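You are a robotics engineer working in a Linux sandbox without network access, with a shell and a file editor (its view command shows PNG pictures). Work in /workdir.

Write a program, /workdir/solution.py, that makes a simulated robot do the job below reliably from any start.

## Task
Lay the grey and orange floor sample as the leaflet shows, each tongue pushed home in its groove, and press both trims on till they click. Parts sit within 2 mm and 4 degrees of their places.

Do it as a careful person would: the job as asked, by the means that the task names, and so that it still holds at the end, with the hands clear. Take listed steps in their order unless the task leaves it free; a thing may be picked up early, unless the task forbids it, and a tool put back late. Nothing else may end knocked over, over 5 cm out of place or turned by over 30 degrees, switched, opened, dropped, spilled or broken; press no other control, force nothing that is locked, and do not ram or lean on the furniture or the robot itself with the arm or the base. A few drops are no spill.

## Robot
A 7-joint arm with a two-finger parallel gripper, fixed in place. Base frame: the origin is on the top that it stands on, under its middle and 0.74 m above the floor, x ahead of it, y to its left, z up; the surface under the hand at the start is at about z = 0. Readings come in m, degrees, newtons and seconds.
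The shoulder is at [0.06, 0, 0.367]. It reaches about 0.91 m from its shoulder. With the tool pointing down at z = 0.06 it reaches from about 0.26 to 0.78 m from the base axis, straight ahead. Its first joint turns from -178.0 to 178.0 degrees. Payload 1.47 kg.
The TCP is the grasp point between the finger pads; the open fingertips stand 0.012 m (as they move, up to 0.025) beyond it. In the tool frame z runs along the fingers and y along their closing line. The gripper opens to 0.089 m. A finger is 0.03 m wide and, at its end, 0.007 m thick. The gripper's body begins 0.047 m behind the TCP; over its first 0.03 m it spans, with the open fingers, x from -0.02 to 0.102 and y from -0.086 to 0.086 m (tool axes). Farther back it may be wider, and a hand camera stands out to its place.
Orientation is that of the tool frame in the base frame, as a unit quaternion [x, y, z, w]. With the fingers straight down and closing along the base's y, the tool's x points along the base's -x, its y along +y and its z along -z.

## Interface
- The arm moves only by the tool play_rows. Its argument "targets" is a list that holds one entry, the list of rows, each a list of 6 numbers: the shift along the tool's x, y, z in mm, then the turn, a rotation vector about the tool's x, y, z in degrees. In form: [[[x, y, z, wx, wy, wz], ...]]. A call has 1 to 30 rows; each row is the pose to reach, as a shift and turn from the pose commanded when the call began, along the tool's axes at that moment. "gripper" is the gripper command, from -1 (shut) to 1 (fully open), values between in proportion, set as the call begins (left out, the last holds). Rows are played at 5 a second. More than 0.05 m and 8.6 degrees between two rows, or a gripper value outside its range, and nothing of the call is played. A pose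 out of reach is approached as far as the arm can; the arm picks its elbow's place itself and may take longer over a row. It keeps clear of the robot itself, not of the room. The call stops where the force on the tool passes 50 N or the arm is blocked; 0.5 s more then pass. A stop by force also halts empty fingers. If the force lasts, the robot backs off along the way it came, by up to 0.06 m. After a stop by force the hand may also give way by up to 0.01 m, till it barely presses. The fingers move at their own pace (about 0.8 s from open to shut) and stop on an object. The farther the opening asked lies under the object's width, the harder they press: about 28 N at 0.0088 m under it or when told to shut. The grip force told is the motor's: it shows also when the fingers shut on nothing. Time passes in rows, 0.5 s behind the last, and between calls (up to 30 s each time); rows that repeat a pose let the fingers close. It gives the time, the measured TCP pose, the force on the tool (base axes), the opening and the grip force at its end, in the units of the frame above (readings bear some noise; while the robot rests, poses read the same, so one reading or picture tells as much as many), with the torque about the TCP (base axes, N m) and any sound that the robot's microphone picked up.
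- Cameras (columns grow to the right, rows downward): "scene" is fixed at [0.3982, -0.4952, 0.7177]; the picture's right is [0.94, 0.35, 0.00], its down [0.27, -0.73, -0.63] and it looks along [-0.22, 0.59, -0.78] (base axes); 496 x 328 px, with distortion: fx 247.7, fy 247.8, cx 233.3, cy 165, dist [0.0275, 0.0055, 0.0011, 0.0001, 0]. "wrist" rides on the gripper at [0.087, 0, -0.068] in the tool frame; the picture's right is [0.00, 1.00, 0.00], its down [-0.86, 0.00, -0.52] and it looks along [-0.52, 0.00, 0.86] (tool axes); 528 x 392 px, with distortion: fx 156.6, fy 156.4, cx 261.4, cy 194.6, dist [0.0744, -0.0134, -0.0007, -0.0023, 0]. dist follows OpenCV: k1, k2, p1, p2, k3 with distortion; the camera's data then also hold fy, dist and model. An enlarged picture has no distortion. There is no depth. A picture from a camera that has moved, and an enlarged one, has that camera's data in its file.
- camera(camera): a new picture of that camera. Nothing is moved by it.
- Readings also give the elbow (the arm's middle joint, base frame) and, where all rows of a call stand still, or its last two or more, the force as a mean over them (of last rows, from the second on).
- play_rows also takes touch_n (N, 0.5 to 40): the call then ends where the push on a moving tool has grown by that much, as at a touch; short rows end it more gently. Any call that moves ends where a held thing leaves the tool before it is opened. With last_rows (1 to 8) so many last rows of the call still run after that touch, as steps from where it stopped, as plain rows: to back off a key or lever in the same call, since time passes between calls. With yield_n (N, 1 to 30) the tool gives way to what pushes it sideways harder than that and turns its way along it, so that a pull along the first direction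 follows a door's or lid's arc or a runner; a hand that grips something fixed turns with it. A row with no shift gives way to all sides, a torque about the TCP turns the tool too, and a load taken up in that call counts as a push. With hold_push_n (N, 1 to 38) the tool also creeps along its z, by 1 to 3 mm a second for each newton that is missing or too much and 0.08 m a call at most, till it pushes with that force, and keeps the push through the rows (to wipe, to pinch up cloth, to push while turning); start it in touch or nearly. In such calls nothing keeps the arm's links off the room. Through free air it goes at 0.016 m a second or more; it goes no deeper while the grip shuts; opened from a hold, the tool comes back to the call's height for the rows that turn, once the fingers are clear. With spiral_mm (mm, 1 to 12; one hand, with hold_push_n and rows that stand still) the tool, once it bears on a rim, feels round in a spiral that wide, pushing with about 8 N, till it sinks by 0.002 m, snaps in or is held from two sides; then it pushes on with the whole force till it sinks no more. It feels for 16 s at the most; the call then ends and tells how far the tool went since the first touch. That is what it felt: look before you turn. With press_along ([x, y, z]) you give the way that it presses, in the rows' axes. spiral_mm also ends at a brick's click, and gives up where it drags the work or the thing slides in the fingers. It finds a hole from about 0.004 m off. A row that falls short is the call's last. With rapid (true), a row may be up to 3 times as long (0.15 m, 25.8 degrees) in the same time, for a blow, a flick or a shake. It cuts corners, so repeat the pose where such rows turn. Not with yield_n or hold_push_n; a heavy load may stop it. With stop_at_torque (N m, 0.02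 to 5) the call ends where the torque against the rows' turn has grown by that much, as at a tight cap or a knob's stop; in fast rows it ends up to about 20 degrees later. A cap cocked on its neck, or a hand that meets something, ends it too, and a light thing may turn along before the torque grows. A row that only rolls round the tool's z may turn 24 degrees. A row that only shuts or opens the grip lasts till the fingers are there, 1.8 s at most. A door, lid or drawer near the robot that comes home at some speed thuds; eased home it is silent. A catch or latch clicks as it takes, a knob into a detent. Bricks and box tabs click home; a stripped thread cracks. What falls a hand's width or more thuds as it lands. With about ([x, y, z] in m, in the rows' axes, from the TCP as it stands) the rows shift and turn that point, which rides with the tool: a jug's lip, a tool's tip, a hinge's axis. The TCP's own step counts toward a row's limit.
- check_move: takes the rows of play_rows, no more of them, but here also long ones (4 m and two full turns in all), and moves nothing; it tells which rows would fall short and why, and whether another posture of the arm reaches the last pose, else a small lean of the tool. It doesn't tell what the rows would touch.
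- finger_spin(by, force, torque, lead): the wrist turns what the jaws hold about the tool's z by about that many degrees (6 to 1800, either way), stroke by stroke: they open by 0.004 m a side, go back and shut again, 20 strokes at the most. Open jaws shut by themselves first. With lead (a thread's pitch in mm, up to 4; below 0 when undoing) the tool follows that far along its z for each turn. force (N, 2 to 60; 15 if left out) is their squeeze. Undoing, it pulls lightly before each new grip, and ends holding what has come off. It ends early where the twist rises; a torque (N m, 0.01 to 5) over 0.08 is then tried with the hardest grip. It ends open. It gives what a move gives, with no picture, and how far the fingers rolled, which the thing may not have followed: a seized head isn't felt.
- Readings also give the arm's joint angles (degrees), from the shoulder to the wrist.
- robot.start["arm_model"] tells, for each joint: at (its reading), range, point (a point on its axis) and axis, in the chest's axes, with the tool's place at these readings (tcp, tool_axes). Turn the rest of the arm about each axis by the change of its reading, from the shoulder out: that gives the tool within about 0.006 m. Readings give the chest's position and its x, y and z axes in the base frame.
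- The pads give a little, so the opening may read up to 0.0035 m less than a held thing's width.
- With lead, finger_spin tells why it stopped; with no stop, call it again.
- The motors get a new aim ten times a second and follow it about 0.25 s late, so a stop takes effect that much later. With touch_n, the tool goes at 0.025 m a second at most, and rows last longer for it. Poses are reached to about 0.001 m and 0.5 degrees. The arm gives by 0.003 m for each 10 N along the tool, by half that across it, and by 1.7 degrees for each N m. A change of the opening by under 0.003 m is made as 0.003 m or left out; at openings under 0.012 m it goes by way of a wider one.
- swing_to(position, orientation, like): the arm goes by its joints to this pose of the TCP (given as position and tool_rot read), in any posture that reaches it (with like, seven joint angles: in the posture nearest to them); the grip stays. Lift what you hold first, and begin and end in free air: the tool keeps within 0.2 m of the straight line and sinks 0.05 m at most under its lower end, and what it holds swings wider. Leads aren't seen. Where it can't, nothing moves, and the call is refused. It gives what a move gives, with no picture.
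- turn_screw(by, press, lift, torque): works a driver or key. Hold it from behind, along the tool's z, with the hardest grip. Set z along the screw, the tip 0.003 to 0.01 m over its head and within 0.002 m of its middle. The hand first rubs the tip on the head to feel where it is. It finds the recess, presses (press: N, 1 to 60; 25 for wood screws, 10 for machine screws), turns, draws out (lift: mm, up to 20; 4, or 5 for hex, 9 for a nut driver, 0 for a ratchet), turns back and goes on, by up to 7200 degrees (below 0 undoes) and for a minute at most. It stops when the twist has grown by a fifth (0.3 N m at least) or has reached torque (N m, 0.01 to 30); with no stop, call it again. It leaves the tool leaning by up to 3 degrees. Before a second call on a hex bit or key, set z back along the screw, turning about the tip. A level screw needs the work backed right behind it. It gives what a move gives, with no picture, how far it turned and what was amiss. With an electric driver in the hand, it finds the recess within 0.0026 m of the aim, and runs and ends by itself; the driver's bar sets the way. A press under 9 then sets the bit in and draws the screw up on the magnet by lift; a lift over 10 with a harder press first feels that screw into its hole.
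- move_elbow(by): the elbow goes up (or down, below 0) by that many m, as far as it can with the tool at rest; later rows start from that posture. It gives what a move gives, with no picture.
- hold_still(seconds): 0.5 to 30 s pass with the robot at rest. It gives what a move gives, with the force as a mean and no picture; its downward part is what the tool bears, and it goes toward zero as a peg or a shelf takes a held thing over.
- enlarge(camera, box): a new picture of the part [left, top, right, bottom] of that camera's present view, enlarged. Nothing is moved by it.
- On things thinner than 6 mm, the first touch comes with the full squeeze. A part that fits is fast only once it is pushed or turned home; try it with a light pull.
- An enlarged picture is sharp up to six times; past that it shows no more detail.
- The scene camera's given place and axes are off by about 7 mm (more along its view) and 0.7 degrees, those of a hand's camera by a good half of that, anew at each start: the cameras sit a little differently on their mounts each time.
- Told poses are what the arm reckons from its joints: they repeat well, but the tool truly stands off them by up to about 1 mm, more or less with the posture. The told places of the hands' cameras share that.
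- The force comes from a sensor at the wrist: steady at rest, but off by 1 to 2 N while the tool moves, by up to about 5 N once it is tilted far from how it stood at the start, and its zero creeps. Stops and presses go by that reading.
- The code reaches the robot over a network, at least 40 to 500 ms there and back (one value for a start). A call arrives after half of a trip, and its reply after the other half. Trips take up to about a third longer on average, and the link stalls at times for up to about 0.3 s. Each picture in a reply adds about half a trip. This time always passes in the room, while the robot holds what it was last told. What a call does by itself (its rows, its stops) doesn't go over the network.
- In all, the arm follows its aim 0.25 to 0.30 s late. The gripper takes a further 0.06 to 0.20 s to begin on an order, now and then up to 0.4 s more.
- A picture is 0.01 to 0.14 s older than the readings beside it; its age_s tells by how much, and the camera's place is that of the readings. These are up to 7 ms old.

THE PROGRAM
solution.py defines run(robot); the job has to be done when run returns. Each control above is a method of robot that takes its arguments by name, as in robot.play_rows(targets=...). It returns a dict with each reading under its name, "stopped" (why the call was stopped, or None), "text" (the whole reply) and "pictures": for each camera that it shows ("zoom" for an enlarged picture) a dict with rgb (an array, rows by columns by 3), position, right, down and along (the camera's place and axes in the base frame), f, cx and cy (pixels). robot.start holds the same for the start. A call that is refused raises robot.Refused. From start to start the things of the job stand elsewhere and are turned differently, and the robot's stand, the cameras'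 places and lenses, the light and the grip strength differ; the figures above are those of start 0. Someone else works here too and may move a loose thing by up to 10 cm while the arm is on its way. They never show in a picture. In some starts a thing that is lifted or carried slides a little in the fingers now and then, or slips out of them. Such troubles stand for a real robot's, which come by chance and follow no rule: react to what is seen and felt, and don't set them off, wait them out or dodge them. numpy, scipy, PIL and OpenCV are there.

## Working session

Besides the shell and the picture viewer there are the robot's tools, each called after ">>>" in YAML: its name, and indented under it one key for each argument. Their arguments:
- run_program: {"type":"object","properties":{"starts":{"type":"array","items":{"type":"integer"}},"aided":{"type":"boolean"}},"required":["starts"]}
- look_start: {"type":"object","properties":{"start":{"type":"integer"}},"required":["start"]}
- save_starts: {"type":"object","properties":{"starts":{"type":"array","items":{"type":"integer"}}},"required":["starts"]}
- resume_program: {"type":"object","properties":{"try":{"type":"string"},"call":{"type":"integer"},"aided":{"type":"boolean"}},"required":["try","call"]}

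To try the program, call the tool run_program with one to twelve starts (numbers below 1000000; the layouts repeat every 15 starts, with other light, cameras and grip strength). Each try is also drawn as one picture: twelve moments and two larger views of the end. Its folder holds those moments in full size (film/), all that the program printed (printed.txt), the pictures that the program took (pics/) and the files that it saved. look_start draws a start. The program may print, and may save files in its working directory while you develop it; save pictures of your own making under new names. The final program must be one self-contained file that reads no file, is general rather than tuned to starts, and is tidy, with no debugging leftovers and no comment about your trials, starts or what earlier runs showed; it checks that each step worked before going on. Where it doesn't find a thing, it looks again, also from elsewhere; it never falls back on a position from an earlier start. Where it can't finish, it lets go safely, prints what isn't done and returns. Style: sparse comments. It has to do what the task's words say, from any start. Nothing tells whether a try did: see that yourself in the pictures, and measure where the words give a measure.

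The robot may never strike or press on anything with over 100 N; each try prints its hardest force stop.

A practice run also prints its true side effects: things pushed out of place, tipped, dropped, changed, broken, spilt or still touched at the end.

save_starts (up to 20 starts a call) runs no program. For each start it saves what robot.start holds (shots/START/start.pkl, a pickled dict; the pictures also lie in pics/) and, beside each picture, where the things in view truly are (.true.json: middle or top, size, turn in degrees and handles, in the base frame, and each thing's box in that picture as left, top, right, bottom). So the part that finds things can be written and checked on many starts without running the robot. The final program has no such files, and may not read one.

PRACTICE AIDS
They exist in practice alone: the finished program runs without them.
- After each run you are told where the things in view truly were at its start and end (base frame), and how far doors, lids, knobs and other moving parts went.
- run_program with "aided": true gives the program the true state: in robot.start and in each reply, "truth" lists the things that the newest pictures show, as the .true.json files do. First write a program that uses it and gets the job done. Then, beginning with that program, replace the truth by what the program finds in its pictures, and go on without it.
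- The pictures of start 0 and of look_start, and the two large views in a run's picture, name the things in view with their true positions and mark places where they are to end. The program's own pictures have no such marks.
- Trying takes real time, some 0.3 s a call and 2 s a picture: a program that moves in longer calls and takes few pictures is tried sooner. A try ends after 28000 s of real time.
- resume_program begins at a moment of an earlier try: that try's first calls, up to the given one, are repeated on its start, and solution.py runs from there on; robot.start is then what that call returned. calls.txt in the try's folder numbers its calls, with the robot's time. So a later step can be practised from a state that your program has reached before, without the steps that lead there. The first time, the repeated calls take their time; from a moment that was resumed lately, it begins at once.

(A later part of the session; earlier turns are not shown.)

```bash
cd /workdir && sed -n 850,1340p sol.py
```

```text
            T = hand((0, 0, 0), heading, lean)
            T[:3, 3] = eye + [0, 0, height + 0.02 * ease] - (T @ self.eye @ self.mount)[:3, 3]
            price = weight * abs(polar(T)[3] - wanted) + lean / 40 + 0.8 * ease
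            options.append((self.cost(T, arm.opening, arm.load) + price, T, ()))
        arm.travel_to_best(options, LOW)
        if arm.twisted() and not arm.load:
            arm.unwind()
            arm.travel_to_best(options, LOW)
        arm.tuck_elbow()

    def rise_high(self):
        if self.arm.pose[2, 3] < HIGH:
            self.arm.slide(frame(z=HIGH - self.arm.pose[2, 3]) @ self.arm.pose, 0.03)

    def glimpse_board(self):
        """Yields likely poses of the board, seen from one place after another."""
        arm = self.arm
        self.rise_high()
        for azimuth in (None, 0, -50, -100, 50, 100):
            if azimuth is None or arm.travel(unpolar(np.r_[azimuth, 0.3, HIGH + 0.03, 0, 0, 10, 0]), HIGH):
                seen = [find_board(self.look(camera=camera), (0.4, 0), 0.62) for camera in ("scene", "wrist")]
                for value, T in sorted(seen, key=lambda s: -s[0]):
                    if value > 0.38 and 0.15 < norm((T[:3, 3] - SHOULDER)[:2]) < 0.8:
                        yield T

    def survey(self):
        """Finds the board and the leaflet from high above."""
        arm = self.arm
        for board in self.glimpse_board():
            views, value = [], 0
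            azimuth, radius = polar(hand(board[:3, 3], 0))[:2]
            first = 90 if arm.here()[3] > 0 else -90
            for roll, lean in ((first, 0), (0, 0), (-first, 0), (-first / 2, 25), (first / 2, 25)):
                spot = np.r_[azimuth, np.clip(radius - 0.03, 0.25, 0.6), HIGH + lean / 1000, roll, 0, lean, 0]
                if not arm.travel(unpolar(spot), HIGH):
                    continue
                views.append(self.look())
                if self.board is None:
                    view = self.look(square(board[:3, 3], 0.2))
                    value, T = find_board(view, board[:3, 3], 0.12)
                    if value > 0.4:
                        self.board, self.wood = frame(z=-T[2, 3]) @ T, board_colours(view, T)[0]
                if len(views) >= 3 and self.board is not None:
                    value, arm.leaflet = find_leaflet(views, self.board)
                    if value > 0.36:
                        return
            if self.board is not None and value > 0.25:
                return
            self.board = arm.leaflet = None
        raise Trouble("the board or the leaflet is not to be seen")

    def calibrate(self):
        """Learns how the wrist camera truly sits, from pictures of the board from six places."""
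        first = 100 if self.arm.here()[3] > 0 else -100
        for _ in range(2):
            views, self.mount = [], np.eye(4)
            for i, roll in enumerate((first, first, 0, 0, -first, -first)):
                side = 0.1 if i % 4 in (0, 3) else -0.1
                self.hover(apply(self.board, (0, 0, BOARD_Z)), (0.17, 0.23)[i % 2], side=side, roll=roll)
                views.append(self.look_at_board())
            self.mount, self.board = calibrate(views, self.board)
            for view in views:
                view.pose = view.told @ self.mount
            if min(most_show(view, board_edges(6), self.board) for view in views) > 0.36:
                return
            self.overview()
            first = -first
        raise Trouble("the pictures of the board disagree")

    def track_board(self, view):
        """Follows small shifts of the board; tells whether it still is where it was thought to be."""
        edges = board_edges(6, self.laid)
        T = fit([view], edges, self.board, flat(0.0015, 0.5, 0.0004))
        if most_show(view, edges, T) < 0.3:
            return False
        half_way = self.arm.load and gap(self.board, T)[0] < 0.002
        self.board = self.board @ twist(untwist(inv(self.board) @ T) / 2) if half_way else T
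        return True

    def overview(self):
        """Looks at the board from above and finds it anew if it has been moved."""
        for roll in (None, 0, 80, -80):
            if roll is not None:
                self.hover(apply(self.board, (0, 0, BOARD_Z)), 0.4, 12, roll=roll)
                value, T = find_board(self.look(square(self.board[:3, 3], 0.3)), self.board[:3, 3], 0.16, self.laid)
                if value > 0.3:
                    self.board = frame(z=-T[2, 3]) @ T
            self.hover(apply(self.board, (0, 0, BOARD_Z)), 0.27, 14)
            if self.track_board(self.look_at_board()):
                return
        raise Trouble("the board is not to be seen")

    def on_board(self, T):
        return abs(apply(inv(self.board), T[:3, 3])[:2]).max() < 0.14

    def is_free(self, T):
        """Whether a part's middle can be at T, outside the board, the fence and what is laid."""
        x, y, z = apply(inv(self.board) @ T, (0, 0, -THICK / 2))
        built = x < -0.096 and y > -0.066 or y > 0.096 and x < 0.066
        built |= any((abs(apply(inv(P), (x, y, z))[:2]) < np.array(SIZES[k]) / 2 + 0.002).all() for k, P in self.laid)
        return max(abs(x), abs(y)) > 0.12 or z > (FLOOR_Z if built else BOARD_Z)

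    def spot_parts(self, view, kind, spot, half, heights):
        """Sightings of loose parts; those that line up with a laid part count for less."""
        eye, found = view.pose[:3, 3], []
        for value, T in find_parts(view, kind, spot, half, heights, self.wood, self.is_free):
            behind = apply(inv(self.board), T[:3, 3] + (eye - T[:3, 3]) * (FLOOR_Z - T[2, 3]) / (eye[2] - T[2, 3]))
            lined_up = any(k == kind and norm(place[:3, 3] - behind) < 0.009 for k, place in self.laid)
            if self.arm.distance(np.linspace(T[:3, 3], eye, 40)).min() > 0:
                found.append((value / 2 if lined_up else value, kind, T))
        return found

    def scan(self, spot, kind, roll=None):
        """Notes the loose parts round a spot; the kind sought is looked for on top of things, too."""
        self.hover(np.r_[spot[:2], TRAY_Z + THICK], 0.38, roll=roll)
        view = self.look(square(np.r_[spot[:2], TRAY_Z], 0.22))
        found, fresh = [], []
        for k in {k for k, _ in steps()[len(self.laid):]}:
            found += self.spot_parts(view, k, spot, 0.24, TOPS if k == kind else TOPS[:1])
        for entry in sorted(found, key=lambda f: -f[0]):
            if not any(overlap(entry, other) for other in fresh):
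                fresh.append(entry)
        self.stock = fresh + [old for old in self.stock if not any(overlap(old, new) for new in fresh)]

    def examine(self, kind, guess):
        """The pose of a part near guess, from close above, or None. What lies oddly is seen from three sides."""
        block, edges = kind in TONES, part_edges(kind)
        height, roll = (0.19 if block else 0.26), (None, 40, -40, 100, -100)[self.failures % 5]
        self.hover(guess[:3, 3], height, 0 if block else 8, roll=roll)
        views = [self.look_at(kind, guess, 0.035)]
        found = self.spot_parts(views[0], kind, guess[:3, 3], 0.03, TOPS)
        if not found:
            return None
        T = lie(views, kind, max(found, key=lambda f: f[0])[2])
        unclear = merit(views, edges, T) < 0.45 or (block and abs(tongue_sign(views[0], T, self.wood)) < 0.3)
        if unclear or not level_at(T, TOPS[0]):
            for side in (0.07, -0.07):
                self.hover(T[:3, 3], height, side=side)
                views.append(self.look_at(kind, T, 0.02))
                T = lie(views, kind, T)
        if merit(views, edges, T) < (0.35 if block else 0.45) or not self.is_free(T):
            return None
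        sign = np.mean([tongue_sign(view, T, self.wood) for view in views]) if block else 1
        if block and self.last_held is not None and gap(T, self.last_held)[0] < 0.08 and self.on_board(T):
            sign += 0.6 * T[:3, 0] @ self.last_held[:3, 0]
        return T @ frame(yaw=180 * (sign < 0)) if abs(sign) > 0.05 else None

    def find(self, kind):
        """The pose of a loose part of this kind; what lies on the board comes first."""
        def rank(entry):
            value, _, T = entry
            if self.on_board(T):
                return value > 0.45, True, value
            awkward = sum(gap(T, B)[0] < 0.02 for B in self.blocked)
            return value > 0.45, False, abs(norm((T[:3, 3] - SHOULDER)[:2]) - 0.45) - awkward

        side, middle = (1 if kind == "orange" else -1), self.board[:3, 3]
        spots = [*apply(self.arm.leaflet, [(0.29 * s, -0.175, 0) for s in (side, -side)]), middle]
        spots += [middle + 0.3 * unit(bearing(self.arm.leaflet[:, 1]) + a) for a in (140, -140, 60, -60, 180)]
        misses = []
        for _ in range(30):
            known = [e for e in self.stock if e[1] == kind and sum(overlap(e, miss) for miss in misses) < 2]
            if self.leads:
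                self.scan(self.leads.pop(), kind)
            elif known:
                best = max(known, key=rank)
                self.stock = [entry for entry in self.stock if entry is not best]
                T = self.examine(kind, best[2])
                if T is not None:
                    return T
                if best[0] > 0.45 and not any(overlap(best, miss) for miss in misses):
                    self.leads.append(best[2][:3, 3])
                misses.append(best)
            elif spots:
                spot = spots.pop(0)
                if self.arm.distance(spot[None])[0] > 0.03 and norm((spot - SHOULDER)[:2]) < 0.8:
                    self.scan(spot, kind, (None, 60, -60)[self.failures % 3])
            else:
                break
        raise Trouble("none is to be seen")

    # ------------------------------------------------------------ handling

    def crowding(self, kind, T, side):
        """Signs that a finger has no room on a side of the part: failed grips, or the board and what is on it."""
        spots = [T @ frame(yaw=side) @ frame(SIZES[kind][1] / 2 + 2 * FINGER, y) for y in (-0.015, 0.015)]
        failed = sum(gap(T, B)[0] < 0.02 and abs(B[:3, 1] @ spots[0][:3, 0]) > 0.7 for B in self.blocked)
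        return failed + 2 * (not all(map(self.is_free, spots)))

    def way_out(self, kind, T):
        """For a part that leaves the fingers no room, the stroke that draws it into the open; else None."""
        pairs = ((90, 270), (0, 180)) if kind in TONES else ((90, 270),)
        crowded = [[side for side in pair if self.crowding(kind, T, side) > 1] for pair in pairs]
        if not all(crowded):
            return None
        way = -sum(unit(bearing(T[:, 0]) + side) for sides in crowded for side in sides)
        if norm(way) > 0.5:
            return 0.018 * way
        lengthwise = unit(bearing(T[:, 0])) * SIZES[kind][0] / 2
        return lengthwise if lengthwise @ self.arm.leaflet[:3, 1] < 0 else -lengthwise

    def drag(self, T, stroke):
        """Draws the part at T along, with the shut fingers resting on it."""
        arm, local = self.arm, stroke @ self.board[:3, :3]
        self.leads.append(T[:3, 3])
        point = apply(inv(self.board), T[:3, 3]) + 0.003 * unit(bearing(local))
        start, _ = self.touch_pose(point, bearing((inv(self.board) @ T)[:, 0]), 0, local)
        if not arm.feel(frame(z=-0.004) @ start, creep=0.008):
            raise Trouble("the part is no longer where it was")
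        arm.play(arm.line(arm.pose, frame(*stroke) @ arm.pose, 0.005), hold_push_n=6)
        arm.rise(0.03)

    def plans(self, kind, T, place, view):
        """Ways to grip the part at T and to set it down, with their costs."""
        block = kind in TONES
        width, depth = (SIDE + TONGUE, 0.012) if block else (SIZES[kind][1], 0.006)
        opening, plans = width + 0.011, []
        near = [V for V in self.vacant if 0.3 < norm((V[:3, 3] - SHOULDER)[:2]) < 0.62][:2]
        for turn, lean, shift in product(range(0, 360, 90 if block else 180), (0, 10, -10, 18, -18, 25, -25, 32, 40),
                                         (0,) if block else (0, -0.025, 0.025)):
            middle = np.array([-TONGUE / 2, TONGUE / 2, 0] if block else [shift, 0, 0])
            grip = stance(middle, turn, lean, width, depth)
            load = (kind, inv(grip))
            price = self.cost(T @ grip, opening) + self.cost(frame(z=0.035) @ T @ grip, opening)
            if not np.isfinite(price):
                continue
            price += abs(lean) / 25 + 40 * abs(shift) + self.arm.turn_cost(T @ grip)
            price += 3 * clutter(view, T @ frame(*middle, turn), opening)
            price += 3 * max(self.crowding(kind, T, turn + side) for side in (90, 270))
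            goals = [(self.board @ L, L, 0) for L in landings(kind, place, turn)]
            if block:
                goals += [(V @ frame(yaw=yaw), None, 8) for V in near for yaw in range(0, 360, 90)]
            for goal, landing, extra in goals:
                turning = abs(polar(goal @ grip)[3] - polar(T @ grip)[3]) / 900
                plans.append((price + extra + turning + self.cost(goal @ grip, width, load), grip, goal, landing))
        return cheapest(plans, 12), opening

    def carry_pose(self, kind, T, held):
        """Tool pose that holds the part over T at carrying height."""
        return frame(z=max(CARRY_Z - lowest(kind, T), 0.02)) @ T @ inv(held)

    def pick(self, kind, T, place):
        """Takes the part at T; returns where to set it down: on the board, or else (None) at a handier spot."""
        arm = self.arm
        plans, opening = self.plans(kind, T, place, self.look_at(kind, T, 0.025))
        options = []
        for price, grip, goal, landing in plans:
            start, end = (self.carry_pose(kind, P, inv(grip)) for P in (T, goal))
            carry = next(arm.routes(polar(start), polar(end), end[2, 3], opening - 0.011, (kind, inv(grip))), None)
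            if carry:
                then = [T @ grip, start] + thinned(carry, 12) + [goal @ grip]
                options.append((price, frame(z=0.035) @ T @ grip, then, grip, goal, landing))
        self.leads.append(T[:3, 3])
        grip, goal, landing = arm.travel_to_best(options, LOW, opening)[3:]
        view, edges = self.look_at(kind, T, 0.015), part_edges(kind)
        now = fit([view], edges, T, flat(0.0015, 1, 0.0005))
        if seen_merit(view, edges, now) < 0.3 or gap(now, T)[0] > 0.005:
            raise Trouble("the part is no longer where it was")
        T = now
        self.blocked.append(frame(*(T - T @ grip)[:3, 3]) @ T @ grip)
        arm.slide(frame(z=0.016) @ T @ grip, 0.005, touch_n=GUARD)
        if arm.feel(T @ grip):
            if arm.pose[2, 3] - (T @ grip)[2, 3] > (0.005 if kind in TONES else 0.002):
                raise Trouble("a finger came down on something")
            arm.rise(0.003)
        held = inv(grip) @ inv(T) @ frame(z=(T @ grip)[2, 3] - arm.pose[2, 3]) @ T
        arm.grip(0)
        if not self.holds(kind):
            raise Trouble("the fingers did not shut on the part alone")
        self.blocked.pop()
        arm.load, self.source = (kind, held), T
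        arm.slide(self.carry_pose(kind, arm.pose @ held, held), 0.008)
        self.leads.pop()
        if kind in TONES and abs(T[2, 3] - TOPS[0]) < 0.002 and T[2, 2] > 0.999:
            self.vacant = [V for V in self.vacant if gap(V, T)[0] > 0.06] + [T]
        return goal, landing

    def holds(self, kind):
        return -0.004 < self.arm.opening - SIZES[kind][1] < (0.0048 if kind in TONES else 0.0015)

    def check_load(self):
        """Measures how the part sits in the fingers now."""
        arm = self.arm
        kind, held = arm.load
        if not self.holds(kind):
            raise Trouble("the part has left the fingers")
        T = arm.pose @ held
        square_on = frame(yaw=round((bearing(arm.pose[:, 1]) + 90 - bearing(T[:, 0])) / 90) * 90)
        T = fit_held(self.look_at(kind, T, 0.012), kind, T @ square_on)
        if T is not None:
            arm.load = (kind, inv(arm.pose) @ T @ inv(square_on))

    def bring(self, goal):
        arm = self.arm
        above = self.carry_pose(arm.load[0], goal, arm.load[1])
        arm.travel_to_best([(0, above, ())], above[2, 3])

    def lower(self, goal, rest):
        """Lowers the load toward goal until it touches or its underside is at height rest; returns that height."""
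        arm = self.arm
        kind, held = arm.load
        bottom = lowest(kind, goal)
        arm.slide(frame(z=FLOOR_Z + 0.004 - bottom) @ goal @ inv(held), 0.006)
        arm.feel(frame(z=rest - bottom) @ goal @ inv(held), creep=0.007)
        if not self.holds(kind):
            raise Trouble("the part has left the fingers")
        return lowest(kind, arm.pose @ held)

    def release(self):
        arm = self.arm
        self.last_held = arm.pose @ arm.load[1]
        arm.grip(arm.opening + 0.0075)
        arm.load = None
        arm.rise(0.024, 0.008)
        return self.last_held

    def set_down(self, kind, landing):
        """Carries the part to its landing on the board and lets go; returns its pose on the board."""
        rest, enough = (BOARD_Z - 0.003, BOARD_Z + 0.003) if kind in TONES else (PIN_Z - 0.0035, PIN_Z - 0.002)
        for nudge in (0, 0.001, -0.001, 0.002, -0.002):
            self.bring(self.board @ landing)
            self.check_load()
            if not self.track_board(self.look_at_board()):
                self.overview()
                self.bring(self.board @ landing)
                self.check_load()
            if self.lower(self.board @ frame(nudge) @ landing, rest) < enough:
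                return inv(self.board) @ self.release()
            self.arm.rise(0.012, 0.006)
        raise Trouble("the part does not go down on the board")

    def touch_pose(self, point, heading, depth, stroke):
        """Brings the shut fingers over a point of the board; returns their pose down at it."""
        arm, options = self.arm, []
        for turn, lean in product((0, 180), (0, 10, -10, 20, -20)):
            T = self.board @ stance(point, heading + turn, lean, 0, depth)
            end = frame(*(self.board[:3, :3] @ stroke)) @ T
            above = frame(z=depth + 0.007) @ T
            options.append((self.cost(T, 0) + self.cost(end, 0) + abs(lean) / 15 + arm.turn_cost(T), above, (T, end)))
        return arm.travel_to_best(options, FLOOR_Z + 0.007 + fingertip(0), 0)[2]

    def push_home(self, place, T):
        """Pushes the block at T on the board into the corner, side by side; tells whether it all went."""
        arm = self.arm
        offset = np.r_[(T - place)[:2, 3], 0]
        first = int(-offset[1] > offset[0])
        slack = 0.004 + SIDE / 2 * abs(T[1, 0])
        for axis in (first, 1 - first, first):
            outward = unit(-90 * axis)
            away = max(offset @ outward, 0) + slack
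            offset[axis] = 0
            point = place[:3, 3] + offset + (SIDE / 2 + FINGER + away) * outward
            if between_pins(place) and axis == 0:
                point[1] += 0.013
            start, end = self.touch_pose(point, 90 - 90 * axis, 0.0045, -(away + 0.0025) * outward)
            if arm.press(start, creep=0.001) > 0.002:
                arm.rise(0.012, 0.006)
                return False
            short = arm.press(end, 3.5, 0.003, 0.005)
            back = frame(*(self.board[:3, :3] @ outward * 0.004)) @ arm.pose
            arm.play([back, back, frame(z=0.006) @ back, frame(z=0.0125) @ back])
            if short > 0.0045:
                return False
            slack = 0.005
        return True

    def press_home(self, kind, place):
        """Presses a trim down in the middle and by each pin; tells whether it has clicked."""
        arm = self.arm
        for along in (0, HOLES[kind] - 0.02, 0.02 - HOLES[kind]):
            start, _ = self.touch_pose(apply(place, (along, 0, 0)), bearing(place[:, 0]), 0, np.zeros(3))
            arm.feel(frame(z=-0.003) @ start, creep=0.007)
            force = 38 if along and not arm.clicked else 30
            arm.play(arm.line(arm.pose, frame(z=-0.016) @ arm.pose, 0.001), touch_n=force)
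            arm.play(arm.line(arm.pose, frame(z=0.024) @ arm.pose, 0.006))
        return arm.clicked

    def inspect(self, kind, place):
        """From the overview: the pose on the board of the part at or beside its place, or None."""
        view, edges = self.look_at(kind, self.board @ place, 0.03), laid_edges(kind)
        guesses = [frame(x, -y) for x in (0, 0.009, 0.018) for y in (0, 0.009, 0.018)] if kind in TONES else [frame()]
        fits = [fit([view], edges, self.board @ guess @ place, flat(0.0025, 1.5)) for guess in guesses]
        values = [seen_merit(view, edges, T) * likeness(view, kind, T, self.wood) for T in fits]
        return inv(self.board) @ fits[np.argmax(values)] if max(values) > 0.3 else None

    def fetch(self, kind, place):
        """Gets a part onto the board beside its place; returns its pose there."""
        for _ in range(4):
            T = self.find(kind)
            local, stroke = inv(self.board) @ T, self.way_out(kind, T)
            if pushable(kind, place, local):
                return local
            if stroke is not None:
                self.drag(T, stroke)
                continue
            goal, landing = self.pick(kind, T, place)
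            if landing is not None:
                return self.set_down(kind, landing)
            self.bring(goal)
            self.check_load()
            self.lower(goal, lowest(kind, goal) - 0.003)
            self.stock.append((1, kind, self.release()))
        raise Trouble("no grip suits the place")

    def lay(self, kind, place):
        block, T = kind in TONES, self.fetch(kind, place)
        self.leads.append(apply(self.board, T[:3, 3]))
        for tolerance in (0.0012, 0.0016, 0.002, 0.002):
            pushed = block and self.push_home(place, T)
            self.overview()
            T = self.inspect(kind, place)
            if T is None or not pushable(kind, place, T):
                break
            if pushed and seated(place, T, tolerance) if block else self.press_home(kind, place):
                self.leads.pop()
                return
        raise Trouble("the part is not home")

    def confirm(self):
        """Checks in a last picture that every part lies in its place."""
        self.overview()
        for kind, place in self.laid:
            view, T = self.look_at(kind, self.board @ place, 0.012), self.board @ place
            outlined = kind in TONES or merit([view], part_edges(kind), T, 0.0015) > 0.3
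            if not outlined or likeness(view, kind, T, self.wood) < 0.3:
                raise Trouble(f"a {NAMES[kind]} is not seen in its place")

    def recover(self):
        """Puts back what the hand still holds, or notes where it was lost, and lifts the hand."""
        arm = self.arm
        if arm.load and self.holds(arm.load[0]):
            kind = arm.load[0]
            try:
                self.bring(self.source)
            except Trouble as trouble:
                print(f"setting the {NAMES[kind]} down where it is: {trouble}")
            arm.feel(frame(z=-lowest(kind, arm.pose @ arm.load[1]) - 0.003) @ arm.pose)
            self.leads.append(self.release()[:3, 3])
        elif arm.load:
            self.last_held, arm.load = arm.pose @ arm.load[1], None
            self.leads.append(self.last_held[:3, 3])
        elif arm.opening > 0.005 and arm.pose[2, 3] < 0.06:
            arm.grip(arm.opening + 0.006)
        if arm.pose[2, 3] < 0.08:
            arm.play(arm.line(arm.pose, frame(z=0.08 - arm.pose[2, 3]) @ arm.pose, 0.01))
        arm.tuck_elbow()

    def attempt(self, what, action, tries):
        for self.failures in range(tries):
            try:
                return action()
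            except (Trouble, ValueError, self.robot.Refused) as trouble:
                print(f"{what}: {trouble}")
            try:
                self.recover()
                if self.failures % 3 == 2:
                    self.arm.unwind()
            except (Trouble, self.robot.Refused) as trouble:
                print(f"while recovering: {trouble}")
        raise GiveUp(f"{what} failed {tries} times")

    def work(self):
        self.attempt("finding the board", self.survey, 2)
        self.attempt("measuring the board", self.calibrate, 3)
        for kind, place in steps():
            self.attempt(f"laying the {NAMES[kind]}", lambda: self.lay(kind, place), 9)
            self.laid.append((kind, place))
            self.arm.clicked, self.last_held = False, None
        self.attempt("the last check", self.confirm, 3)


def run(robot):
    job = Job(robot)
    try:
        job.work()
        print("The floor sample is laid and both trims have clicked on.")
    except GiveUp as reason:
        left = ", ".join(NAMES[kind] for kind, _ in steps()[len(job.laid):])
        print(f"Stopped: {reason}. Not done: {left or 'the last check'}.")
```

>>> run_program:
  starts: [81,82,83,84,85,86,87,88,89,90,91,92]
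  aided: false

```text
start 81: the program ran to its end; ended at 891 s after 679 calls; force stops 0; side effects: none; picture: runs/033_start81/film.png
truly, at the start (base frame, m): sample board middle [0.371, -0.345, 0.017], turned -175.0 degrees; orange floor block middle [0.152, -0.239, 0.011], turned 180.0 degrees; orange floor block middle [0.052, -0.235, 0.011], turned -90.0 degrees; grey floor block middle [0.732, -0.239, 0.011], turned 180.0 degrees; grey floor block middle [0.632, -0.239, 0.011], turned 180.0 degrees; orange floor block middle [0.148, -0.332, 0.011], turned 90.0 degrees; orange floor block middle [0.067, -0.364, 0.011], turned 102.0 degrees; grey floor block middle [0.714, -0.322, 0.011], turned -54.0 degrees; grey floor block middle [0.632, -0.332, 0.011], turned 180.0 degrees; orange floor block middle [0.148, -0.425, 0.011], turned 90.0 degrees; long edge trim middle [0.68, -0.4, 0.011], turned 180.0 degrees; short edge trim middle [0.68, -0.452, 0.011], turned -90.0 degrees
truly, at the end (base frame, m): sample board middle [0.372, -0.345, 0.017], turned -175.0 degrees; orange floor block middle [0.394, -0.414, 0.027], turned -175.0 degrees; orange floor block middle [0.448, -0.41, 0.027], turned -175.0 degrees; grey floor block middle [0.444, -0.356, 0.027], turned -175.0 degrees; grey floor block middle [0.385, -0.306, 0.027], turned -175.0 degrees; orange floor block middle [0.39, -0.36, 0.027], turned -175.0 degrees; orange floor block middle [0.336, -0.365, 0.027], turned -175.0 degrees; grey floor block middle [0.34, -0.419, 0.027], turned -175.0 degrees; grey floor block middle [0.439, -0.302, 0.027], turned -175.0 degrees; orange floor block middle [0.331, -0.311, 0.027], turned -175.0 degrees; long edge trim middle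 [0.38, -0.265, 0.027], turned -175.0 degrees; short edge trim middle [0.295, -0.378, 0.027], turned -175.0 degrees; floor sample leaflet middle [0.39, -0.6, 0.133], turned 180.0 degrees; block tray middle [0.1, -0.33, 0.006], turned 180.0 degrees; trim tray middle [0.68, -0.33, 0.006], turned 180.0 degrees
laying the orange block: stopped in row 11: the held thing left the tool; the commanded pose is now the measured one
The floor sample is laid and both trims have clicked on.

start 82: the program ran to its end; ended at 907 s after 662 calls; force stops 0; side effects: none; picture: runs/033_start82/film.png
truly, at the start (base frame, m): sample board middle [0.382, -0.248, 0.017], turned 4.0 degrees; orange floor block middle [0.152, -0.189, 0.011], turned 180.0 degrees; orange floor block middle [0.052, -0.185, 0.011], turned -90.0 degrees; grey floor block middle [0.732, -0.189, 0.011], turned 180.0 degrees; grey floor block middle [0.632, -0.189, 0.011], turned 180.0 degrees; orange floor block middle [0.148, -0.282, 0.011], turned 90.0 degrees; orange floor block middle [0.016, -0.35, 0.011], turned 130.0 degrees; grey floor block middle [0.732, -0.278, 0.011], turned -90.0 degrees; grey floor block middle [0.632, -0.282, 0.011], turned 180.0 degrees; orange floor block middle [0.148, -0.375, 0.011], turned 90.0 degrees; long edge trim middle [0.68, -0.35, 0.011], turned 180.0 degrees; short edge trim middle [0.68, -0.402, 0.011], turned -90.0 degrees; block tray middle [0.1, -0.28, 0.006], turned 180.0 degrees; floor sample leaflet middle [0.367, -0.555, 0.133], turned -180.0 degrees; teal t-shirt middle [-0.039, -0.569, 0.035], its own corners (two of the hem, then the upper outer ends) [[-0.099, -0.593, 0.001], [-0.048, -0.546, 0.001], [0.067, -0.58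, 0.001], [-0.015, -0.608, 0.001]], the middle of its top edge [-0.023, -0.59, 0.077], 17% lying open
truly, at the end (base frame, m): sample board middle [0.382, -0.248, 0.017], turned 4.0 degrees; orange floor block middle [0.361, -0.178, 0.027], turned 4.0 degrees; orange floor block middle [0.307, -0.182, 0.027], turned 4.0 degrees; grey floor block middle [0.31, -0.236, 0.027], turned 4.0 degrees; grey floor block middle [0.367, -0.286, 0.027], turned 4.0 degrees; orange floor block middle [0.364, -0.232, 0.027], turned 4.0 degrees; orange floor block middle [0.418, -0.229, 0.027], turned 4.0 degrees; grey floor block middle [0.415, -0.175, 0.027], turned 4.0 degrees; grey floor block middle [0.314, -0.29, 0.027], turned 4.0 degrees; orange floor block middle [0.421, -0.283, 0.027], turned 4.0 degrees; long edge trim middle [0.372, -0.328, 0.027], turned -176.0 degrees; short edge trim middle [0.459, -0.216, 0.027], turned -176.0 degrees; floor sample leaflet middle [0.367, -0.555, 0.133], turned -180.0 degrees; block tray middle [0.099, -0.28, 0.006], turned 180.0 degrees; trim tray middle [0.68, -0.28, 0.006], turned 180.0 degrees
The floor sample is laid and both trims have clicked on.

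start 83: the program ran to its end; ended at 759 s after 598 calls; force stops 0; side effects: none; picture: runs/033_start83/film.png
truly, at the start (base frame, m): sample board middle [0.339, -0.245, 0.017], turned 168.0 degrees; orange floor block middle [0.102, -0.189, 0.011], turned 180.0 degrees; orange floor block middle [0.002, -0.185, 0.011], turned -90.0 degrees; grey floor block middle [0.689, -0.18, 0.011], turned 178.0 degrees; grey floor block middle [0.589, -0.177, 0.011], turned 178.0 degrees; orange floor block middle [0.098, -0.282, 0.011], turned 90.0 degrees; orange floor block middle [0.01, -0.349, 0.011], turned 167.0 degrees; grey floor block middle [0.663, -0.261, 0.011], turned -169.0 degrees; grey floor block middle [0.586, -0.27, 0.011], turned 178.0 degrees; orange floor block middle [0.098, -0.375, 0.011], turned 90.0 degrees; long edge trim middle [0.632, -0.34, 0.011], turned 178.0 degrees; short edge trim middle [0.63, -0.392, 0.011], turned -92.0 degrees; teal t-shirt middle [-0.089, -0.569, 0.035], its own corners (two of the hem, then the upper outer ends) [[-0.149, -0.593, 0.001], [-0.098, -0.546, 0.001], [0.017, -0.58, 0.001], [-0.064, -0.608, 0.001]], the middle of its top edge [-0.073, -0.59, 0.077], 17% lying open; block tray middle [0.05, -0.28, 0.006], turned 180.0 degrees; floor sample leaflet middle [0.34, -0.55, 0.133], turned -180.0 degrees
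truly, at the end (base frame, m): sample board middle [0.339, -0.245, 0.017], turned 168.0 degrees; orange floor block middle [0.394, -0.33, 0.027], turned 168.0 degrees; orange floor block middle [0.341, -0.318, 0.027], turned 168.0 degrees; grey floor block middle [0.405, -0.277, 0.027], turned 168.0 degrees; grey floor block middle [0.364, -0.212, 0.027], turned 168.0 degrees; orange floor block middle [0.352, -0.265, 0.027], turned 168.0 degrees; orange floor block middle [0.299, -0.254, 0.027], turned 168.0 degrees; grey floor block middle [0.288, -0.307, 0.027], turned 168.0 degrees; grey floor block middle [0.417, -0.224, 0.027], turned 168.0 degrees; orange floor block middle [0.311, -0.201, 0.027], turned 168.0 degrees; long edge trim middle [0.371, -0.171, 0.027], turned 168.0 degrees; short edge trim middle [0.257, -0.255, 0.027], turned 168.0 degrees; floor sample leaflet middle [0.34, -0.55, 0.133], turned -180.0 degrees; block tray middle [0.05, -0.28, 0.006], turned 180.0 degrees; trim tray middle [0.634, -0.27, 0.006], turned 178.0 degrees
The floor sample is laid and both trims have clicked on.

start 84: the program ran to its end; ended at 1034 s after 630 calls; force stops 0; side effects: none; picture: runs/033_start84/film.png
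truly, at the start (base frame, m): sample board middle [0.391, -0.338, 0.017], turned -82.0 degrees; orange floor block middle [0.152, -0.239, 0.011], turned 180.0 degrees; orange floor block middle [0.052, -0.235, 0.011], turned -90.0 degrees; grey floor block middle [0.732, -0.239, 0.011], turned 180.0 degrees; grey floor block middle [0.632, -0.239, 0.011], turned 180.0 degrees; orange floor block middle [0.148, -0.332, 0.011], turned 90.0 degrees; orange floor block middle [0.016, -0.343, 0.011], turned -20.0 degrees; grey floor block middle [0.773, -0.318, 0.011], turned 0.0 degrees; grey floor block middle [0.632, -0.332, 0.011], turned 180.0 degrees; orange floor block middle [0.148, -0.425, 0.011], turned 90.0 degrees; long edge trim middle [0.68, -0.4, 0.011], turned 180.0 degrees; short edge trim middle [0.68, -0.452, 0.011], turned -90.0 degrees; block tray middle [0.1, -0.33, 0.006], turned 180.0 degrees; floor sample leaflet middle [0.39, -0.6, 0.133], turned 180.0 degrees
truly, at the end (base frame, m): sample board middle [0.391, -0.338, 0.017], turned -82.0 degrees; orange floor block middle [0.459, -0.312, 0.027], turned -82.0 degrees; orange floor block middle [0.452, -0.258, 0.027], turned -82.0 degrees; grey floor block middle [0.398, -0.266, 0.027], turned -82.0 degrees; grey floor block middle [0.352, -0.327, 0.027], turned -82.0 degrees; orange floor block middle [0.406, -0.319, 0.027], turned -82.0 degrees; orange floor block middle [0.413, -0.373, 0.027], turned -82.0 degrees; grey floor block middle [0.467, -0.366, 0.027], turned -82.0 degrees; grey floor block middle [0.345, -0.273, 0.027], turned -82.0 degrees; orange floor block middle [0.36, -0.38, 0.027], turned -82.0 degrees; long edge trim middle [0.311, -0.334, 0.027], turned 98.0 degrees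; short edge trim middle [0.429, -0.413, 0.027], turned -82.0 degrees; floor sample leaflet middle [0.39, -0.6, 0.133], turned 180.0 degrees; block tray middle [0.1, -0.33, 0.006], turned 180.0 degrees; trim tray middle [0.68, -0.33, 0.006], turned 180.0 degrees
laying the grey block: the part is no longer where it was
The floor sample is laid and both trims have clicked on.

start 85: the program ran to its end; ended at 816 s after 627 calls; force stops 0; side effects: none; picture: runs/033_start85/film.png
truly, at the start (base frame, m): sample board middle [0.308, -0.178, 0.017], turned -53.0 degrees; orange floor block middle [0.064, -0.274, 0.011], turned -135.0 degrees; orange floor block middle [-0.009, -0.342, 0.011], turned -45.0 degrees; grey floor block middle [0.474, 0.137, 0.011], turned -135.0 degrees; grey floor block middle [0.403, 0.066, 0.011], turned -135.0 degrees; orange floor block middle [0.127, -0.342, 0.011], turned 135.0 degrees; orange floor block middle [0.057, -0.454, 0.011], turned -177.0 degrees; grey floor block middle [0.537, 0.073, 0.011], turned -45.0 degrees; grey floor block middle [0.469, 0.0, 0.011], turned -135.0 degrees; orange floor block middle [0.193, -0.408, 0.011], turned 135.0 degrees; long edge trim middle [0.552, -0.014, 0.011], turned -135.0 degrees; short edge trim middle [0.588, -0.051, 0.011], turned -45.0 degrees; block tray middle [0.092, -0.375, 0.006], turned -135.0 degrees; teal t-shirt middle [0.198, -0.677, 0.035], its own corners (two of the hem, then the upper outer ends) [[0.173, -0.737, 0.001], [0.176, -0.668, 0.001], [0.281, -0.61, 0.001], [0.243, -0.687, 0.001]], the middle of its top edge [0.225, -0.681, 0.077], 17% lying open; floor sample leaflet middle [0.492, -0.359, 0.133], turned -135.0 degrees
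truly, at the end (base frame, m): sample board middle [0.309, -0.177, 0.017], turned -53.0 degrees; orange floor block middle [0.322, -0.078, 0.027], turned -53.0 degrees; orange floor block middle [0.312, -0.154, 0.027], turned -53.0 degrees; grey floor block middle [0.269, -0.187, 0.027], turned -53.0 degrees; grey floor block middle [0.388, -0.164, 0.027], turned -53.0 degrees; orange floor block middle [0.355, -0.121, 0.027], turned -53.0 degrees; orange floor block middle [0.302, -0.229, 0.027], turned -53.0 degrees; grey floor block middle [0.236, -0.144, 0.027], turned -53.0 degrees; grey floor block middle [0.279, -0.111, 0.027], turned -53.0 degrees; orange floor block middle [0.345, -0.197, 0.027], turned -53.0 degrees; long edge trim middle [0.237, -0.213, 0.027], turned 127.0 degrees; short edge trim middle [0.378, -0.224, 0.027], turned -53.0 degrees; floor sample leaflet middle [0.492, -0.359, 0.133], turned -135.0 degrees; trim tray middle [0.502, 0.036, 0.006], turned -135.0 degrees; block tray middle [0.092, -0.375, 0.006], turned -135.0 degrees
laying the long trim: stopped in row 1: the held thing left the tool; the commanded pose is now the measured one
The floor sample is laid and both trims have clicked on.

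start 86: the program ran to its end; ended at 1176 s after 676 calls; force stops 0; side effects: none; picture: runs/033_start86/film.png
truly, at the start (base frame, m): sample board middle [0.383, -0.349, 0.017], turned -173.0 degrees; orange floor block middle [0.152, -0.239, 0.011], turned 180.0 degrees; orange floor block middle [0.061, -0.426, 0.011], turned -132.0 degrees; grey floor block middle [0.732, -0.239, 0.011], turned 180.0 degrees; grey floor block middle [0.632, -0.239, 0.011], turned 180.0 degrees; orange floor block middle [0.148, -0.332, 0.011], turned 90.0 degrees; orange floor block middle [0.052, -0.332, 0.011], turned 180.0 degrees; grey floor block middle [0.732, -0.328, 0.011], turned -90.0 degrees; grey floor block middle [0.632, -0.332, 0.011], turned 180.0 degrees; orange floor block middle [0.148, -0.425, 0.011], turned 90.0 degrees; long edge trim middle [0.68, -0.4, 0.011], turned 180.0 degrees; short edge trim middle [0.68, -0.452, 0.011], turned -90.0 degrees; floor sample leaflet middle [0.356, -0.6, 0.133], turned 179.0 degrees; block tray middle [0.1, -0.33, 0.006], turned 180.0 degrees; trim tray middle [0.68, -0.33, 0.006], turned 180.0 degrees
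truly, at the end (base frame, m): sample board middle [0.383, -0.349, 0.017], turned -173.0 degrees; orange floor block middle [0.462, -0.411, 0.027], turned -173.0 degrees; orange floor block middle [0.348, -0.37, 0.027], turned -173.0 degrees; grey floor block middle [0.456, -0.357, 0.027], turned -173.0 degrees; grey floor block middle [0.396, -0.31, 0.027], turned -173.0 degrees; orange floor block middle [0.402, -0.364, 0.027], turned -174.0 degrees; orange floor block middle [0.408, -0.417, 0.027], turned -173.0 degrees; grey floor block middle [0.354, -0.424, 0.027], turned -173.0 degrees; grey floor block middle [0.449, -0.304, 0.027], turned -173.0 degrees; orange floor block middle [0.342, -0.316, 0.027], turned -173.0 degrees; long edge trim middle [0.389, -0.269, 0.027], turned -173.0 degrees; short edge trim middle [0.308, -0.385, 0.027], turned -173.0 degrees; floor sample leaflet middle [0.356, -0.6, 0.133], turned 179.0 degrees; block tray middle [0.1, -0.33, 0.006], turned 180.0 degrees; trim tray middle [0.68, -0.33, 0.006], turned 180.0 degrees
laying the long trim: stopped in row 5: the held thing left the tool; the commanded pose is now the measured one
The floor sample is laid and both trims have clicked on.

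start 87: the program ran to its end; ended at 853 s after 690 calls; force stops 0; side effects: none; picture: runs/033_start87/film.png
truly, at the start (base frame, m): sample board middle [0.324, 0.279, 0.017], turned -94.0 degrees; orange floor block middle [0.239, 0.052, 0.011], turned -90.0 degrees; orange floor block middle [0.282, -0.065, 0.011], turned 5.0 degrees; grey floor block middle [0.239, 0.632, 0.011], turned -90.0 degrees; grey floor block middle [0.239, 0.532, 0.011], turned -90.0 degrees; orange floor block middle [0.332, 0.048, 0.011], turned 180.0 degrees; orange floor block middle [0.371, -0.042, 0.011], turned -25.0 degrees; grey floor block middle [0.328, 0.632, 0.011], turned 0.0 degrees; grey floor block middle [0.332, 0.532, 0.011], turned -90.0 degrees; orange floor block middle [0.425, 0.048, 0.011], turned 180.0 degrees; long edge trim middle [0.4, 0.58, 0.011], turned -90.0 degrees; short edge trim middle [0.452, 0.58, 0.011], turned 0.0 degrees; teal t-shirt middle [0.619, -0.139, 0.035], its own corners (two of the hem, then the upper outer ends) [[0.643, -0.199, 0.001], [0.596, -0.148, 0.001], [0.63, -0.033, 0.001], [0.658, -0.114, 0.001]], the middle of its top edge [0.64, -0.123, 0.077], 17% lying open; block tray middle [0.33, 0.0, 0.006], turned -90.0 degrees; floor sample leaflet middle [0.6, 0.29, 0.133], turned -90.0 degrees
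truly, at the end (base frame, m): sample board middle [0.325, 0.279, 0.017], turned -94.0 degrees; orange floor block middle [0.4, 0.346, 0.027], turned -94.0 degrees; orange floor block middle [0.396, 0.292, 0.027], turned -94.0 degrees; grey floor block middle [0.346, 0.349, 0.027], turned -94.0 degrees; grey floor block middle [0.288, 0.299, 0.027], turned -94.0 degrees; orange floor block middle [0.342, 0.295, 0.027], turned -94.0 degrees; orange floor block middle [0.339, 0.241, 0.027], turned -94.0 degrees; grey floor block middle [0.393, 0.237, 0.027], turned -94.0 degrees; grey floor block middle [0.292, 0.353, 0.027], turned -94.0 degrees; orange floor block middle [0.285, 0.244, 0.027], turned -94.0 degrees; long edge trim middle [0.247, 0.3, 0.027], turned -93.0 degrees; short edge trim middle [0.346, 0.199, 0.027], turned -94.0 degrees; floor sample leaflet middle [0.6, 0.29, 0.133], turned -90.0 degrees; block tray middle [0.33, 0.0, 0.006], turned -90.0 degrees; trim tray middle [0.33, 0.58, 0.006], turned -90.0 degrees
The floor sample is laid and both trims have clicked on.

start 88: the program ran to its end; ended at 997 s after 737 calls; force stops 0; side effects: none; picture: runs/033_start88/film.png
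truly, at the start (base frame, m): sample board middle [0.379, -0.294, 0.017], turned 178.0 degrees; orange floor block middle [0.152, -0.189, 0.011], turned 180.0 degrees; orange floor block middle [0.052, -0.185, 0.011], turned -90.0 degrees; grey floor block middle [0.732, -0.189, 0.011], turned 180.0 degrees; grey floor block middle [0.632, -0.189, 0.011], turned 180.0 degrees; orange floor block middle [0.148, -0.282, 0.011], turned 90.0 degrees; orange floor block middle [0.055, -0.37, 0.011], turned -109.0 degrees; grey floor block middle [0.732, -0.278, 0.011], turned -90.0 degrees; grey floor block middle [0.632, -0.282, 0.011], turned 180.0 degrees; orange floor block middle [0.148, -0.375, 0.011], turned 90.0 degrees; long edge trim middle [0.68, -0.35, 0.011], turned -180.0 degrees; short edge trim middle [0.68, -0.402, 0.011], turned -90.0 degrees; trim tray middle [0.68, -0.28, 0.006], turned 180.0 degrees; floor sample leaflet middle [0.39, -0.55, 0.133], turned -180.0 degrees
truly, at the end (base frame, m): sample board middle [0.379, -0.294, 0.017], turned 178.0 degrees; orange floor block middle [0.393, -0.366, 0.027], turned 178.0 degrees; orange floor block middle [0.447, -0.368, 0.027], turned 178.0 degrees; grey floor block middle [0.339, -0.364, 0.027], turned 178.0 degrees; grey floor block middle [0.449, -0.314, 0.027], turned 178.0 degrees; orange floor block middle [0.395, -0.312, 0.027], turned 177.0 degrees; orange floor block middle [0.341, -0.31, 0.027], turned 178.0 degrees; grey floor block middle [0.452, -0.26, 0.027], turned 178.0 degrees; grey floor block middle [0.398, -0.258, 0.027], turned 178.0 degrees; orange floor block middle [0.343, -0.256, 0.027], turned 178.0 degrees; long edge trim middle [0.397, -0.216, 0.027], turned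 178.0 degrees; short edge trim middle [0.299, -0.318, 0.027], turned 178.0 degrees; floor sample leaflet middle [0.39, -0.55, 0.133], turned -180.0 degrees; block tray middle [0.1, -0.28, 0.006], turned -180.0 degrees; trim tray middle [0.68, -0.28, 0.006], turned 180.0 degrees
laying the grey block: the part is no longer where it was
laying the grey block: stopped in row 6: the held thing left the tool; the commanded pose is now the measured one
laying the grey block: stopped in row 5: the held thing left the tool; the commanded pose is now the measured one
The floor sample is laid and both trims have clicked on.

start 89: the program ran to its end; ended at 961 s after 631 calls; force stops 0; side effects: none; picture: runs/033_start89/film.png
truly, at the start (base frame, m): sample board middle [0.327, -0.251, 0.017], turned 88.0 degrees; orange floor block middle [0.102, -0.239, 0.011], turned 180.0 degrees; orange floor block middle [0.002, -0.235, 0.011], turned -90.0 degrees; grey floor block middle [0.687, -0.226, 0.011], turned 179.0 degrees; grey floor block middle [0.587, -0.225, 0.011], turned 179.0 degrees; orange floor block middle [0.098, -0.332, 0.011], turned 90.0 degrees; orange floor block middle [0.01, -0.445, 0.011], turned 60.0 degrees; grey floor block middle [0.7, -0.304, 0.011], turned 12.0 degrees; grey floor block middle [0.585, -0.318, 0.011], turned 179.0 degrees; orange floor block middle [0.098, -0.425, 0.011], turned 90.0 degrees; long edge trim middle [0.633, -0.386, 0.011], turned 179.0 degrees; short edge trim middle [0.632, -0.438, 0.011], turned -91.0 degrees; block tray middle [0.05, -0.33, 0.006], turned 180.0 degrees; floor sample leaflet middle [0.34, -0.6, 0.133], turned -180.0 degrees; teal t-shirt middle [-0.089, -0.619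, 0.035], its own corners (two of the hem, then the upper outer ends) [[-0.149, -0.643, 0.001], [-0.098, -0.596, 0.001], [0.017, -0.63, 0.001], [-0.064, -0.658, 0.001]], the middle of its top edge [-0.073, -0.64, 0.077], 17% lying open
truly, at the end (base frame, m): sample board middle [0.327, -0.251, 0.017], turned 88.0 degrees; orange floor block middle [0.254, -0.32, 0.027], turned 88.0 degrees; orange floor block middle [0.256, -0.266, 0.027], turned 88.0 degrees; grey floor block middle [0.308, -0.321, 0.027], turned 88.0 degrees; grey floor block middle [0.364, -0.269, 0.027], turned 88.0 degrees; orange floor block middle [0.31, -0.267, 0.027], turned 88.0 degrees; orange floor block middle [0.365, -0.215, 0.027], turned 88.0 degrees; grey floor block middle [0.257, -0.212, 0.027], turned 88.0 degrees; grey floor block middle [0.362, -0.323, 0.027], turned 88.0 degrees; orange floor block middle [0.311, -0.213, 0.027], turned 88.0 degrees; long edge trim middle [0.406, -0.268, 0.027], turned 88.0 degrees; short edge trim middle [0.303, -0.171, 0.027], turned -92.0 degrees; block tray middle [0.05, -0.33, 0.006], turned -180.0 degrees; floor sample leaflet middle [0.34, -0.6, 0.133], turned -180.0 degrees; trim tray middle [0.634, -0.316, 0.006], turned 179.0 degrees
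The floor sample is laid and both trims have clicked on.

start 90: the program ran to its end; ended at 886 s after 706 calls; force stops 0; side effects: none; picture: runs/033_start90/film.png
truly, at the start (base frame, m): sample board middle [0.398, 0.088, 0.017], turned 48.0 degrees; orange floor block middle [0.241, -0.097, 0.011], turned -135.0 degrees; orange floor block middle [0.168, -0.165, 0.011], turned -45.0 degrees; grey floor block middle [0.651, 0.314, 0.011], turned -135.0 degrees; grey floor block middle [0.58, 0.243, 0.011], turned -135.0 degrees; orange floor block middle [0.304, -0.165, 0.011], turned 135.0 degrees; orange floor block middle [0.299, -0.33, 0.011], turned 23.0 degrees; grey floor block middle [0.714, 0.25, 0.011], turned -45.0 degrees; grey floor block middle [0.646, 0.177, 0.011], turned -135.0 degrees; orange floor block middle [0.37, -0.231, 0.011], turned 135.0 degrees; long edge trim middle [0.728, 0.163, 0.011], turned -135.0 degrees; short edge trim middle [0.765, 0.126, 0.011], turned -45.0 degrees; block tray middle [0.269, -0.198, 0.006], turned -135.0 degrees; teal t-shirt middle [0.375, -0.5, 0.035], its own corners (two of the hem, then the upper outer ends) [[0.35, -0.56, 0.001], [0.352, -0.491, 0.001], [0.457, -0.433, 0.001], [0.42, -0.511, 0.001]], the middle of its top edge [0.401, -0.504, 0.077], 17% lying open; floor sample leaflet middle [0.669, -0.183, 0.133], turned -135.0 degrees
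truly, at the end (base frame, m): sample board middle [0.398, 0.088, 0.017], turned 48.0 degrees; orange floor block middle [0.334, 0.123, 0.027], turned 48.0 degrees; orange floor block middle [0.298, 0.083, 0.027], turned 48.0 degrees; grey floor block middle [0.338, 0.047, 0.027], turned 48.0 degrees; grey floor block middle [0.415, 0.051, 0.027], turned 48.0 degrees; orange floor block middle [0.374, 0.087, 0.027], turned 48.0 degrees; orange floor block middle [0.451, 0.092, 0.027], turned 48.0 degrees; grey floor block middle [0.37, 0.164, 0.027], turned 48.0 degrees; grey floor block middle [0.379, 0.011, 0.027], turned 48.0 degrees; orange floor block middle [0.41, 0.127, 0.027], turned 48.0 degrees; long edge trim middle [0.447, 0.025, 0.027], turned -132.0 degrees; short edge trim middle [0.431, 0.165, 0.027], turned -132.0 degrees; block tray middle [0.269, -0.198, 0.006], turned -135.0 degrees; trim tray middle [0.679, 0.212, 0.006], turned -135.0 degrees; floor sample leaflet middle [0.669, -0.183, 0.133], turned -135.0 degrees
laying the orange block: stopped in row 6: the held thing left the tool; the commanded pose is now the measured one
The floor sample is laid and both trims have clicked on.

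start 91: the program ran to its end; ended at 911 s after 655 calls; force stops 0; side effects: none; picture: runs/033_start91/film.png
truly, at the start (base frame, m): sample board middle [0.276, 0.337, 0.017], turned -80.0 degrees; orange floor block middle [0.189, 0.102, 0.011], turned -90.0 degrees; orange floor block middle [0.185, 0.002, 0.011], turned 0.0 degrees; grey floor block middle [0.189, 0.682, 0.011], turned -90.0 degrees; grey floor block middle [0.189, 0.582, 0.011], turned -90.0 degrees; orange floor block middle [0.282, 0.098, 0.011], turned 180.0 degrees; orange floor block middle [0.35, 0.004, 0.011], turned -149.0 degrees; grey floor block middle [0.286, 0.708, 0.011], turned -32.0 degrees; grey floor block middle [0.282, 0.582, 0.011], turned -90.0 degrees; orange floor block middle [0.375, 0.098, 0.011], turned 180.0 degrees; long edge trim middle [0.35, 0.63, 0.011], turned -90.0 degrees; short edge trim middle [0.402, 0.63, 0.011], turned 0.0 degrees; floor sample leaflet middle [0.555, 0.356, 0.133], turned -91.0 degrees; block tray middle [0.28, 0.05, 0.006], turned -90.0 degrees
truly, at the end (base frame, m): sample board middle [0.276, 0.337, 0.017], turned -80.0 degrees; orange floor block middle [0.343, 0.366, 0.027], turned -80.0 degrees; orange floor block middle [0.334, 0.419, 0.027], turned -80.0 degrees; grey floor block middle [0.281, 0.41, 0.027], turned -80.0 degrees; grey floor block middle [0.236, 0.348, 0.027], turned -80.0 degrees; orange floor block middle [0.29, 0.357, 0.027], turned -80.0 degrees; orange floor block middle [0.299, 0.303, 0.027], turned -80.0 degrees; grey floor block middle [0.352, 0.312, 0.027], turned -80.0 degrees; grey floor block middle [0.228, 0.401, 0.027], turned -80.0 degrees; orange floor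 block middle [0.245, 0.294, 0.027], turned -80.0 degrees; long edge trim middle [0.196, 0.339, 0.027], turned -81.0 degrees; short edge trim middle [0.315, 0.264, 0.027], turned -80.0 degrees; floor sample leaflet middle [0.555, 0.356, 0.133], turned -91.0 degrees; block tray middle [0.28, 0.05, 0.006], turned -90.0 degrees; trim tray middle [0.28, 0.63, 0.006], turned -90.0 degrees
laying the grey block: the part is no longer where it was
The floor sample is laid and both trims have clicked on.

start 92: the program ran to its end; ended at 1040 s after 661 calls; force stops 0; side effects: none; picture: runs/033_start92/film.png
truly, at the start (base frame, m): sample board middle [0.508, 0.01, 0.017], turned -133.0 degrees; orange floor block middle [0.276, -0.061, 0.011], turned -135.0 degrees; orange floor block middle [0.242, -0.188, 0.011], turned 94.0 degrees; grey floor block middle [0.686, 0.349, 0.011], turned -135.0 degrees; grey floor block middle [0.615, 0.278, 0.011], turned -135.0 degrees; orange floor block middle [0.339, -0.13, 0.011], turned 135.0 degrees; orange floor block middle [0.294, -0.264, 0.011], turned -28.0 degrees; grey floor block middle [0.774, 0.307, 0.011], turned -67.0 degrees; grey floor block middle [0.681, 0.212, 0.011], turned -135.0 degrees; orange floor block middle [0.405, -0.195, 0.011], turned 135.0 degrees; long edge trim middle [0.764, 0.198, 0.011], turned -135.0 degrees; short edge trim middle [0.8, 0.162, 0.011], turned -45.0 degrees; block tray middle [0.304, -0.163, 0.006], turned -135.0 degrees; teal t-shirt middle [0.41, -0.465, 0.035], its own corners (two of the hem, then the upper outer ends) [[0.385, -0.525, 0.001], [0.388, -0.455, 0.001], [0.493, -0.398, 0.001], [0.455, -0.475, 0.001]], the middle of its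 top edge [0.437, -0.469, 0.077], 17% lying open
truly, at the end (base frame, m): sample board middle [0.508, 0.01, 0.017], turned -133.0 degrees; orange floor block middle [0.609, 0.014, 0.027], turned -133.0 degrees; orange floor block middle [0.572, -0.026, 0.027], turned -133.0 degrees; grey floor block middle [0.569, 0.051, 0.027], turned -133.0 degrees; grey floor block middle [0.493, 0.048, 0.027], turned -133.0 degrees; orange floor block middle [0.532, 0.011, 0.027], turned -133.0 degrees; orange floor block middle [0.495, -0.028, 0.027], turned -133.0 degrees; grey floor block middle [0.535, -0.065, 0.027], turned -133.0 degrees; grey floor block middle [0.53, 0.088, 0.027], turned -133.0 degrees; orange floor block middle [0.456, 0.009, 0.027], turned -133.0 degrees; long edge trim middle [0.461, 0.075, 0.027], turned -133.0 degrees; short edge trim middle [0.474, -0.065, 0.027], turned -133.0 degrees; floor sample leaflet middle [0.688, -0.156, 0.133], turned -135.0 degrees; block tray middle [0.304, -0.163, 0.006], turned -135.0 degrees; trim tray middle [0.714, 0.248, 0.006], turned -135.0 degrees
The floor sample is laid and both trims have clicked on.
```

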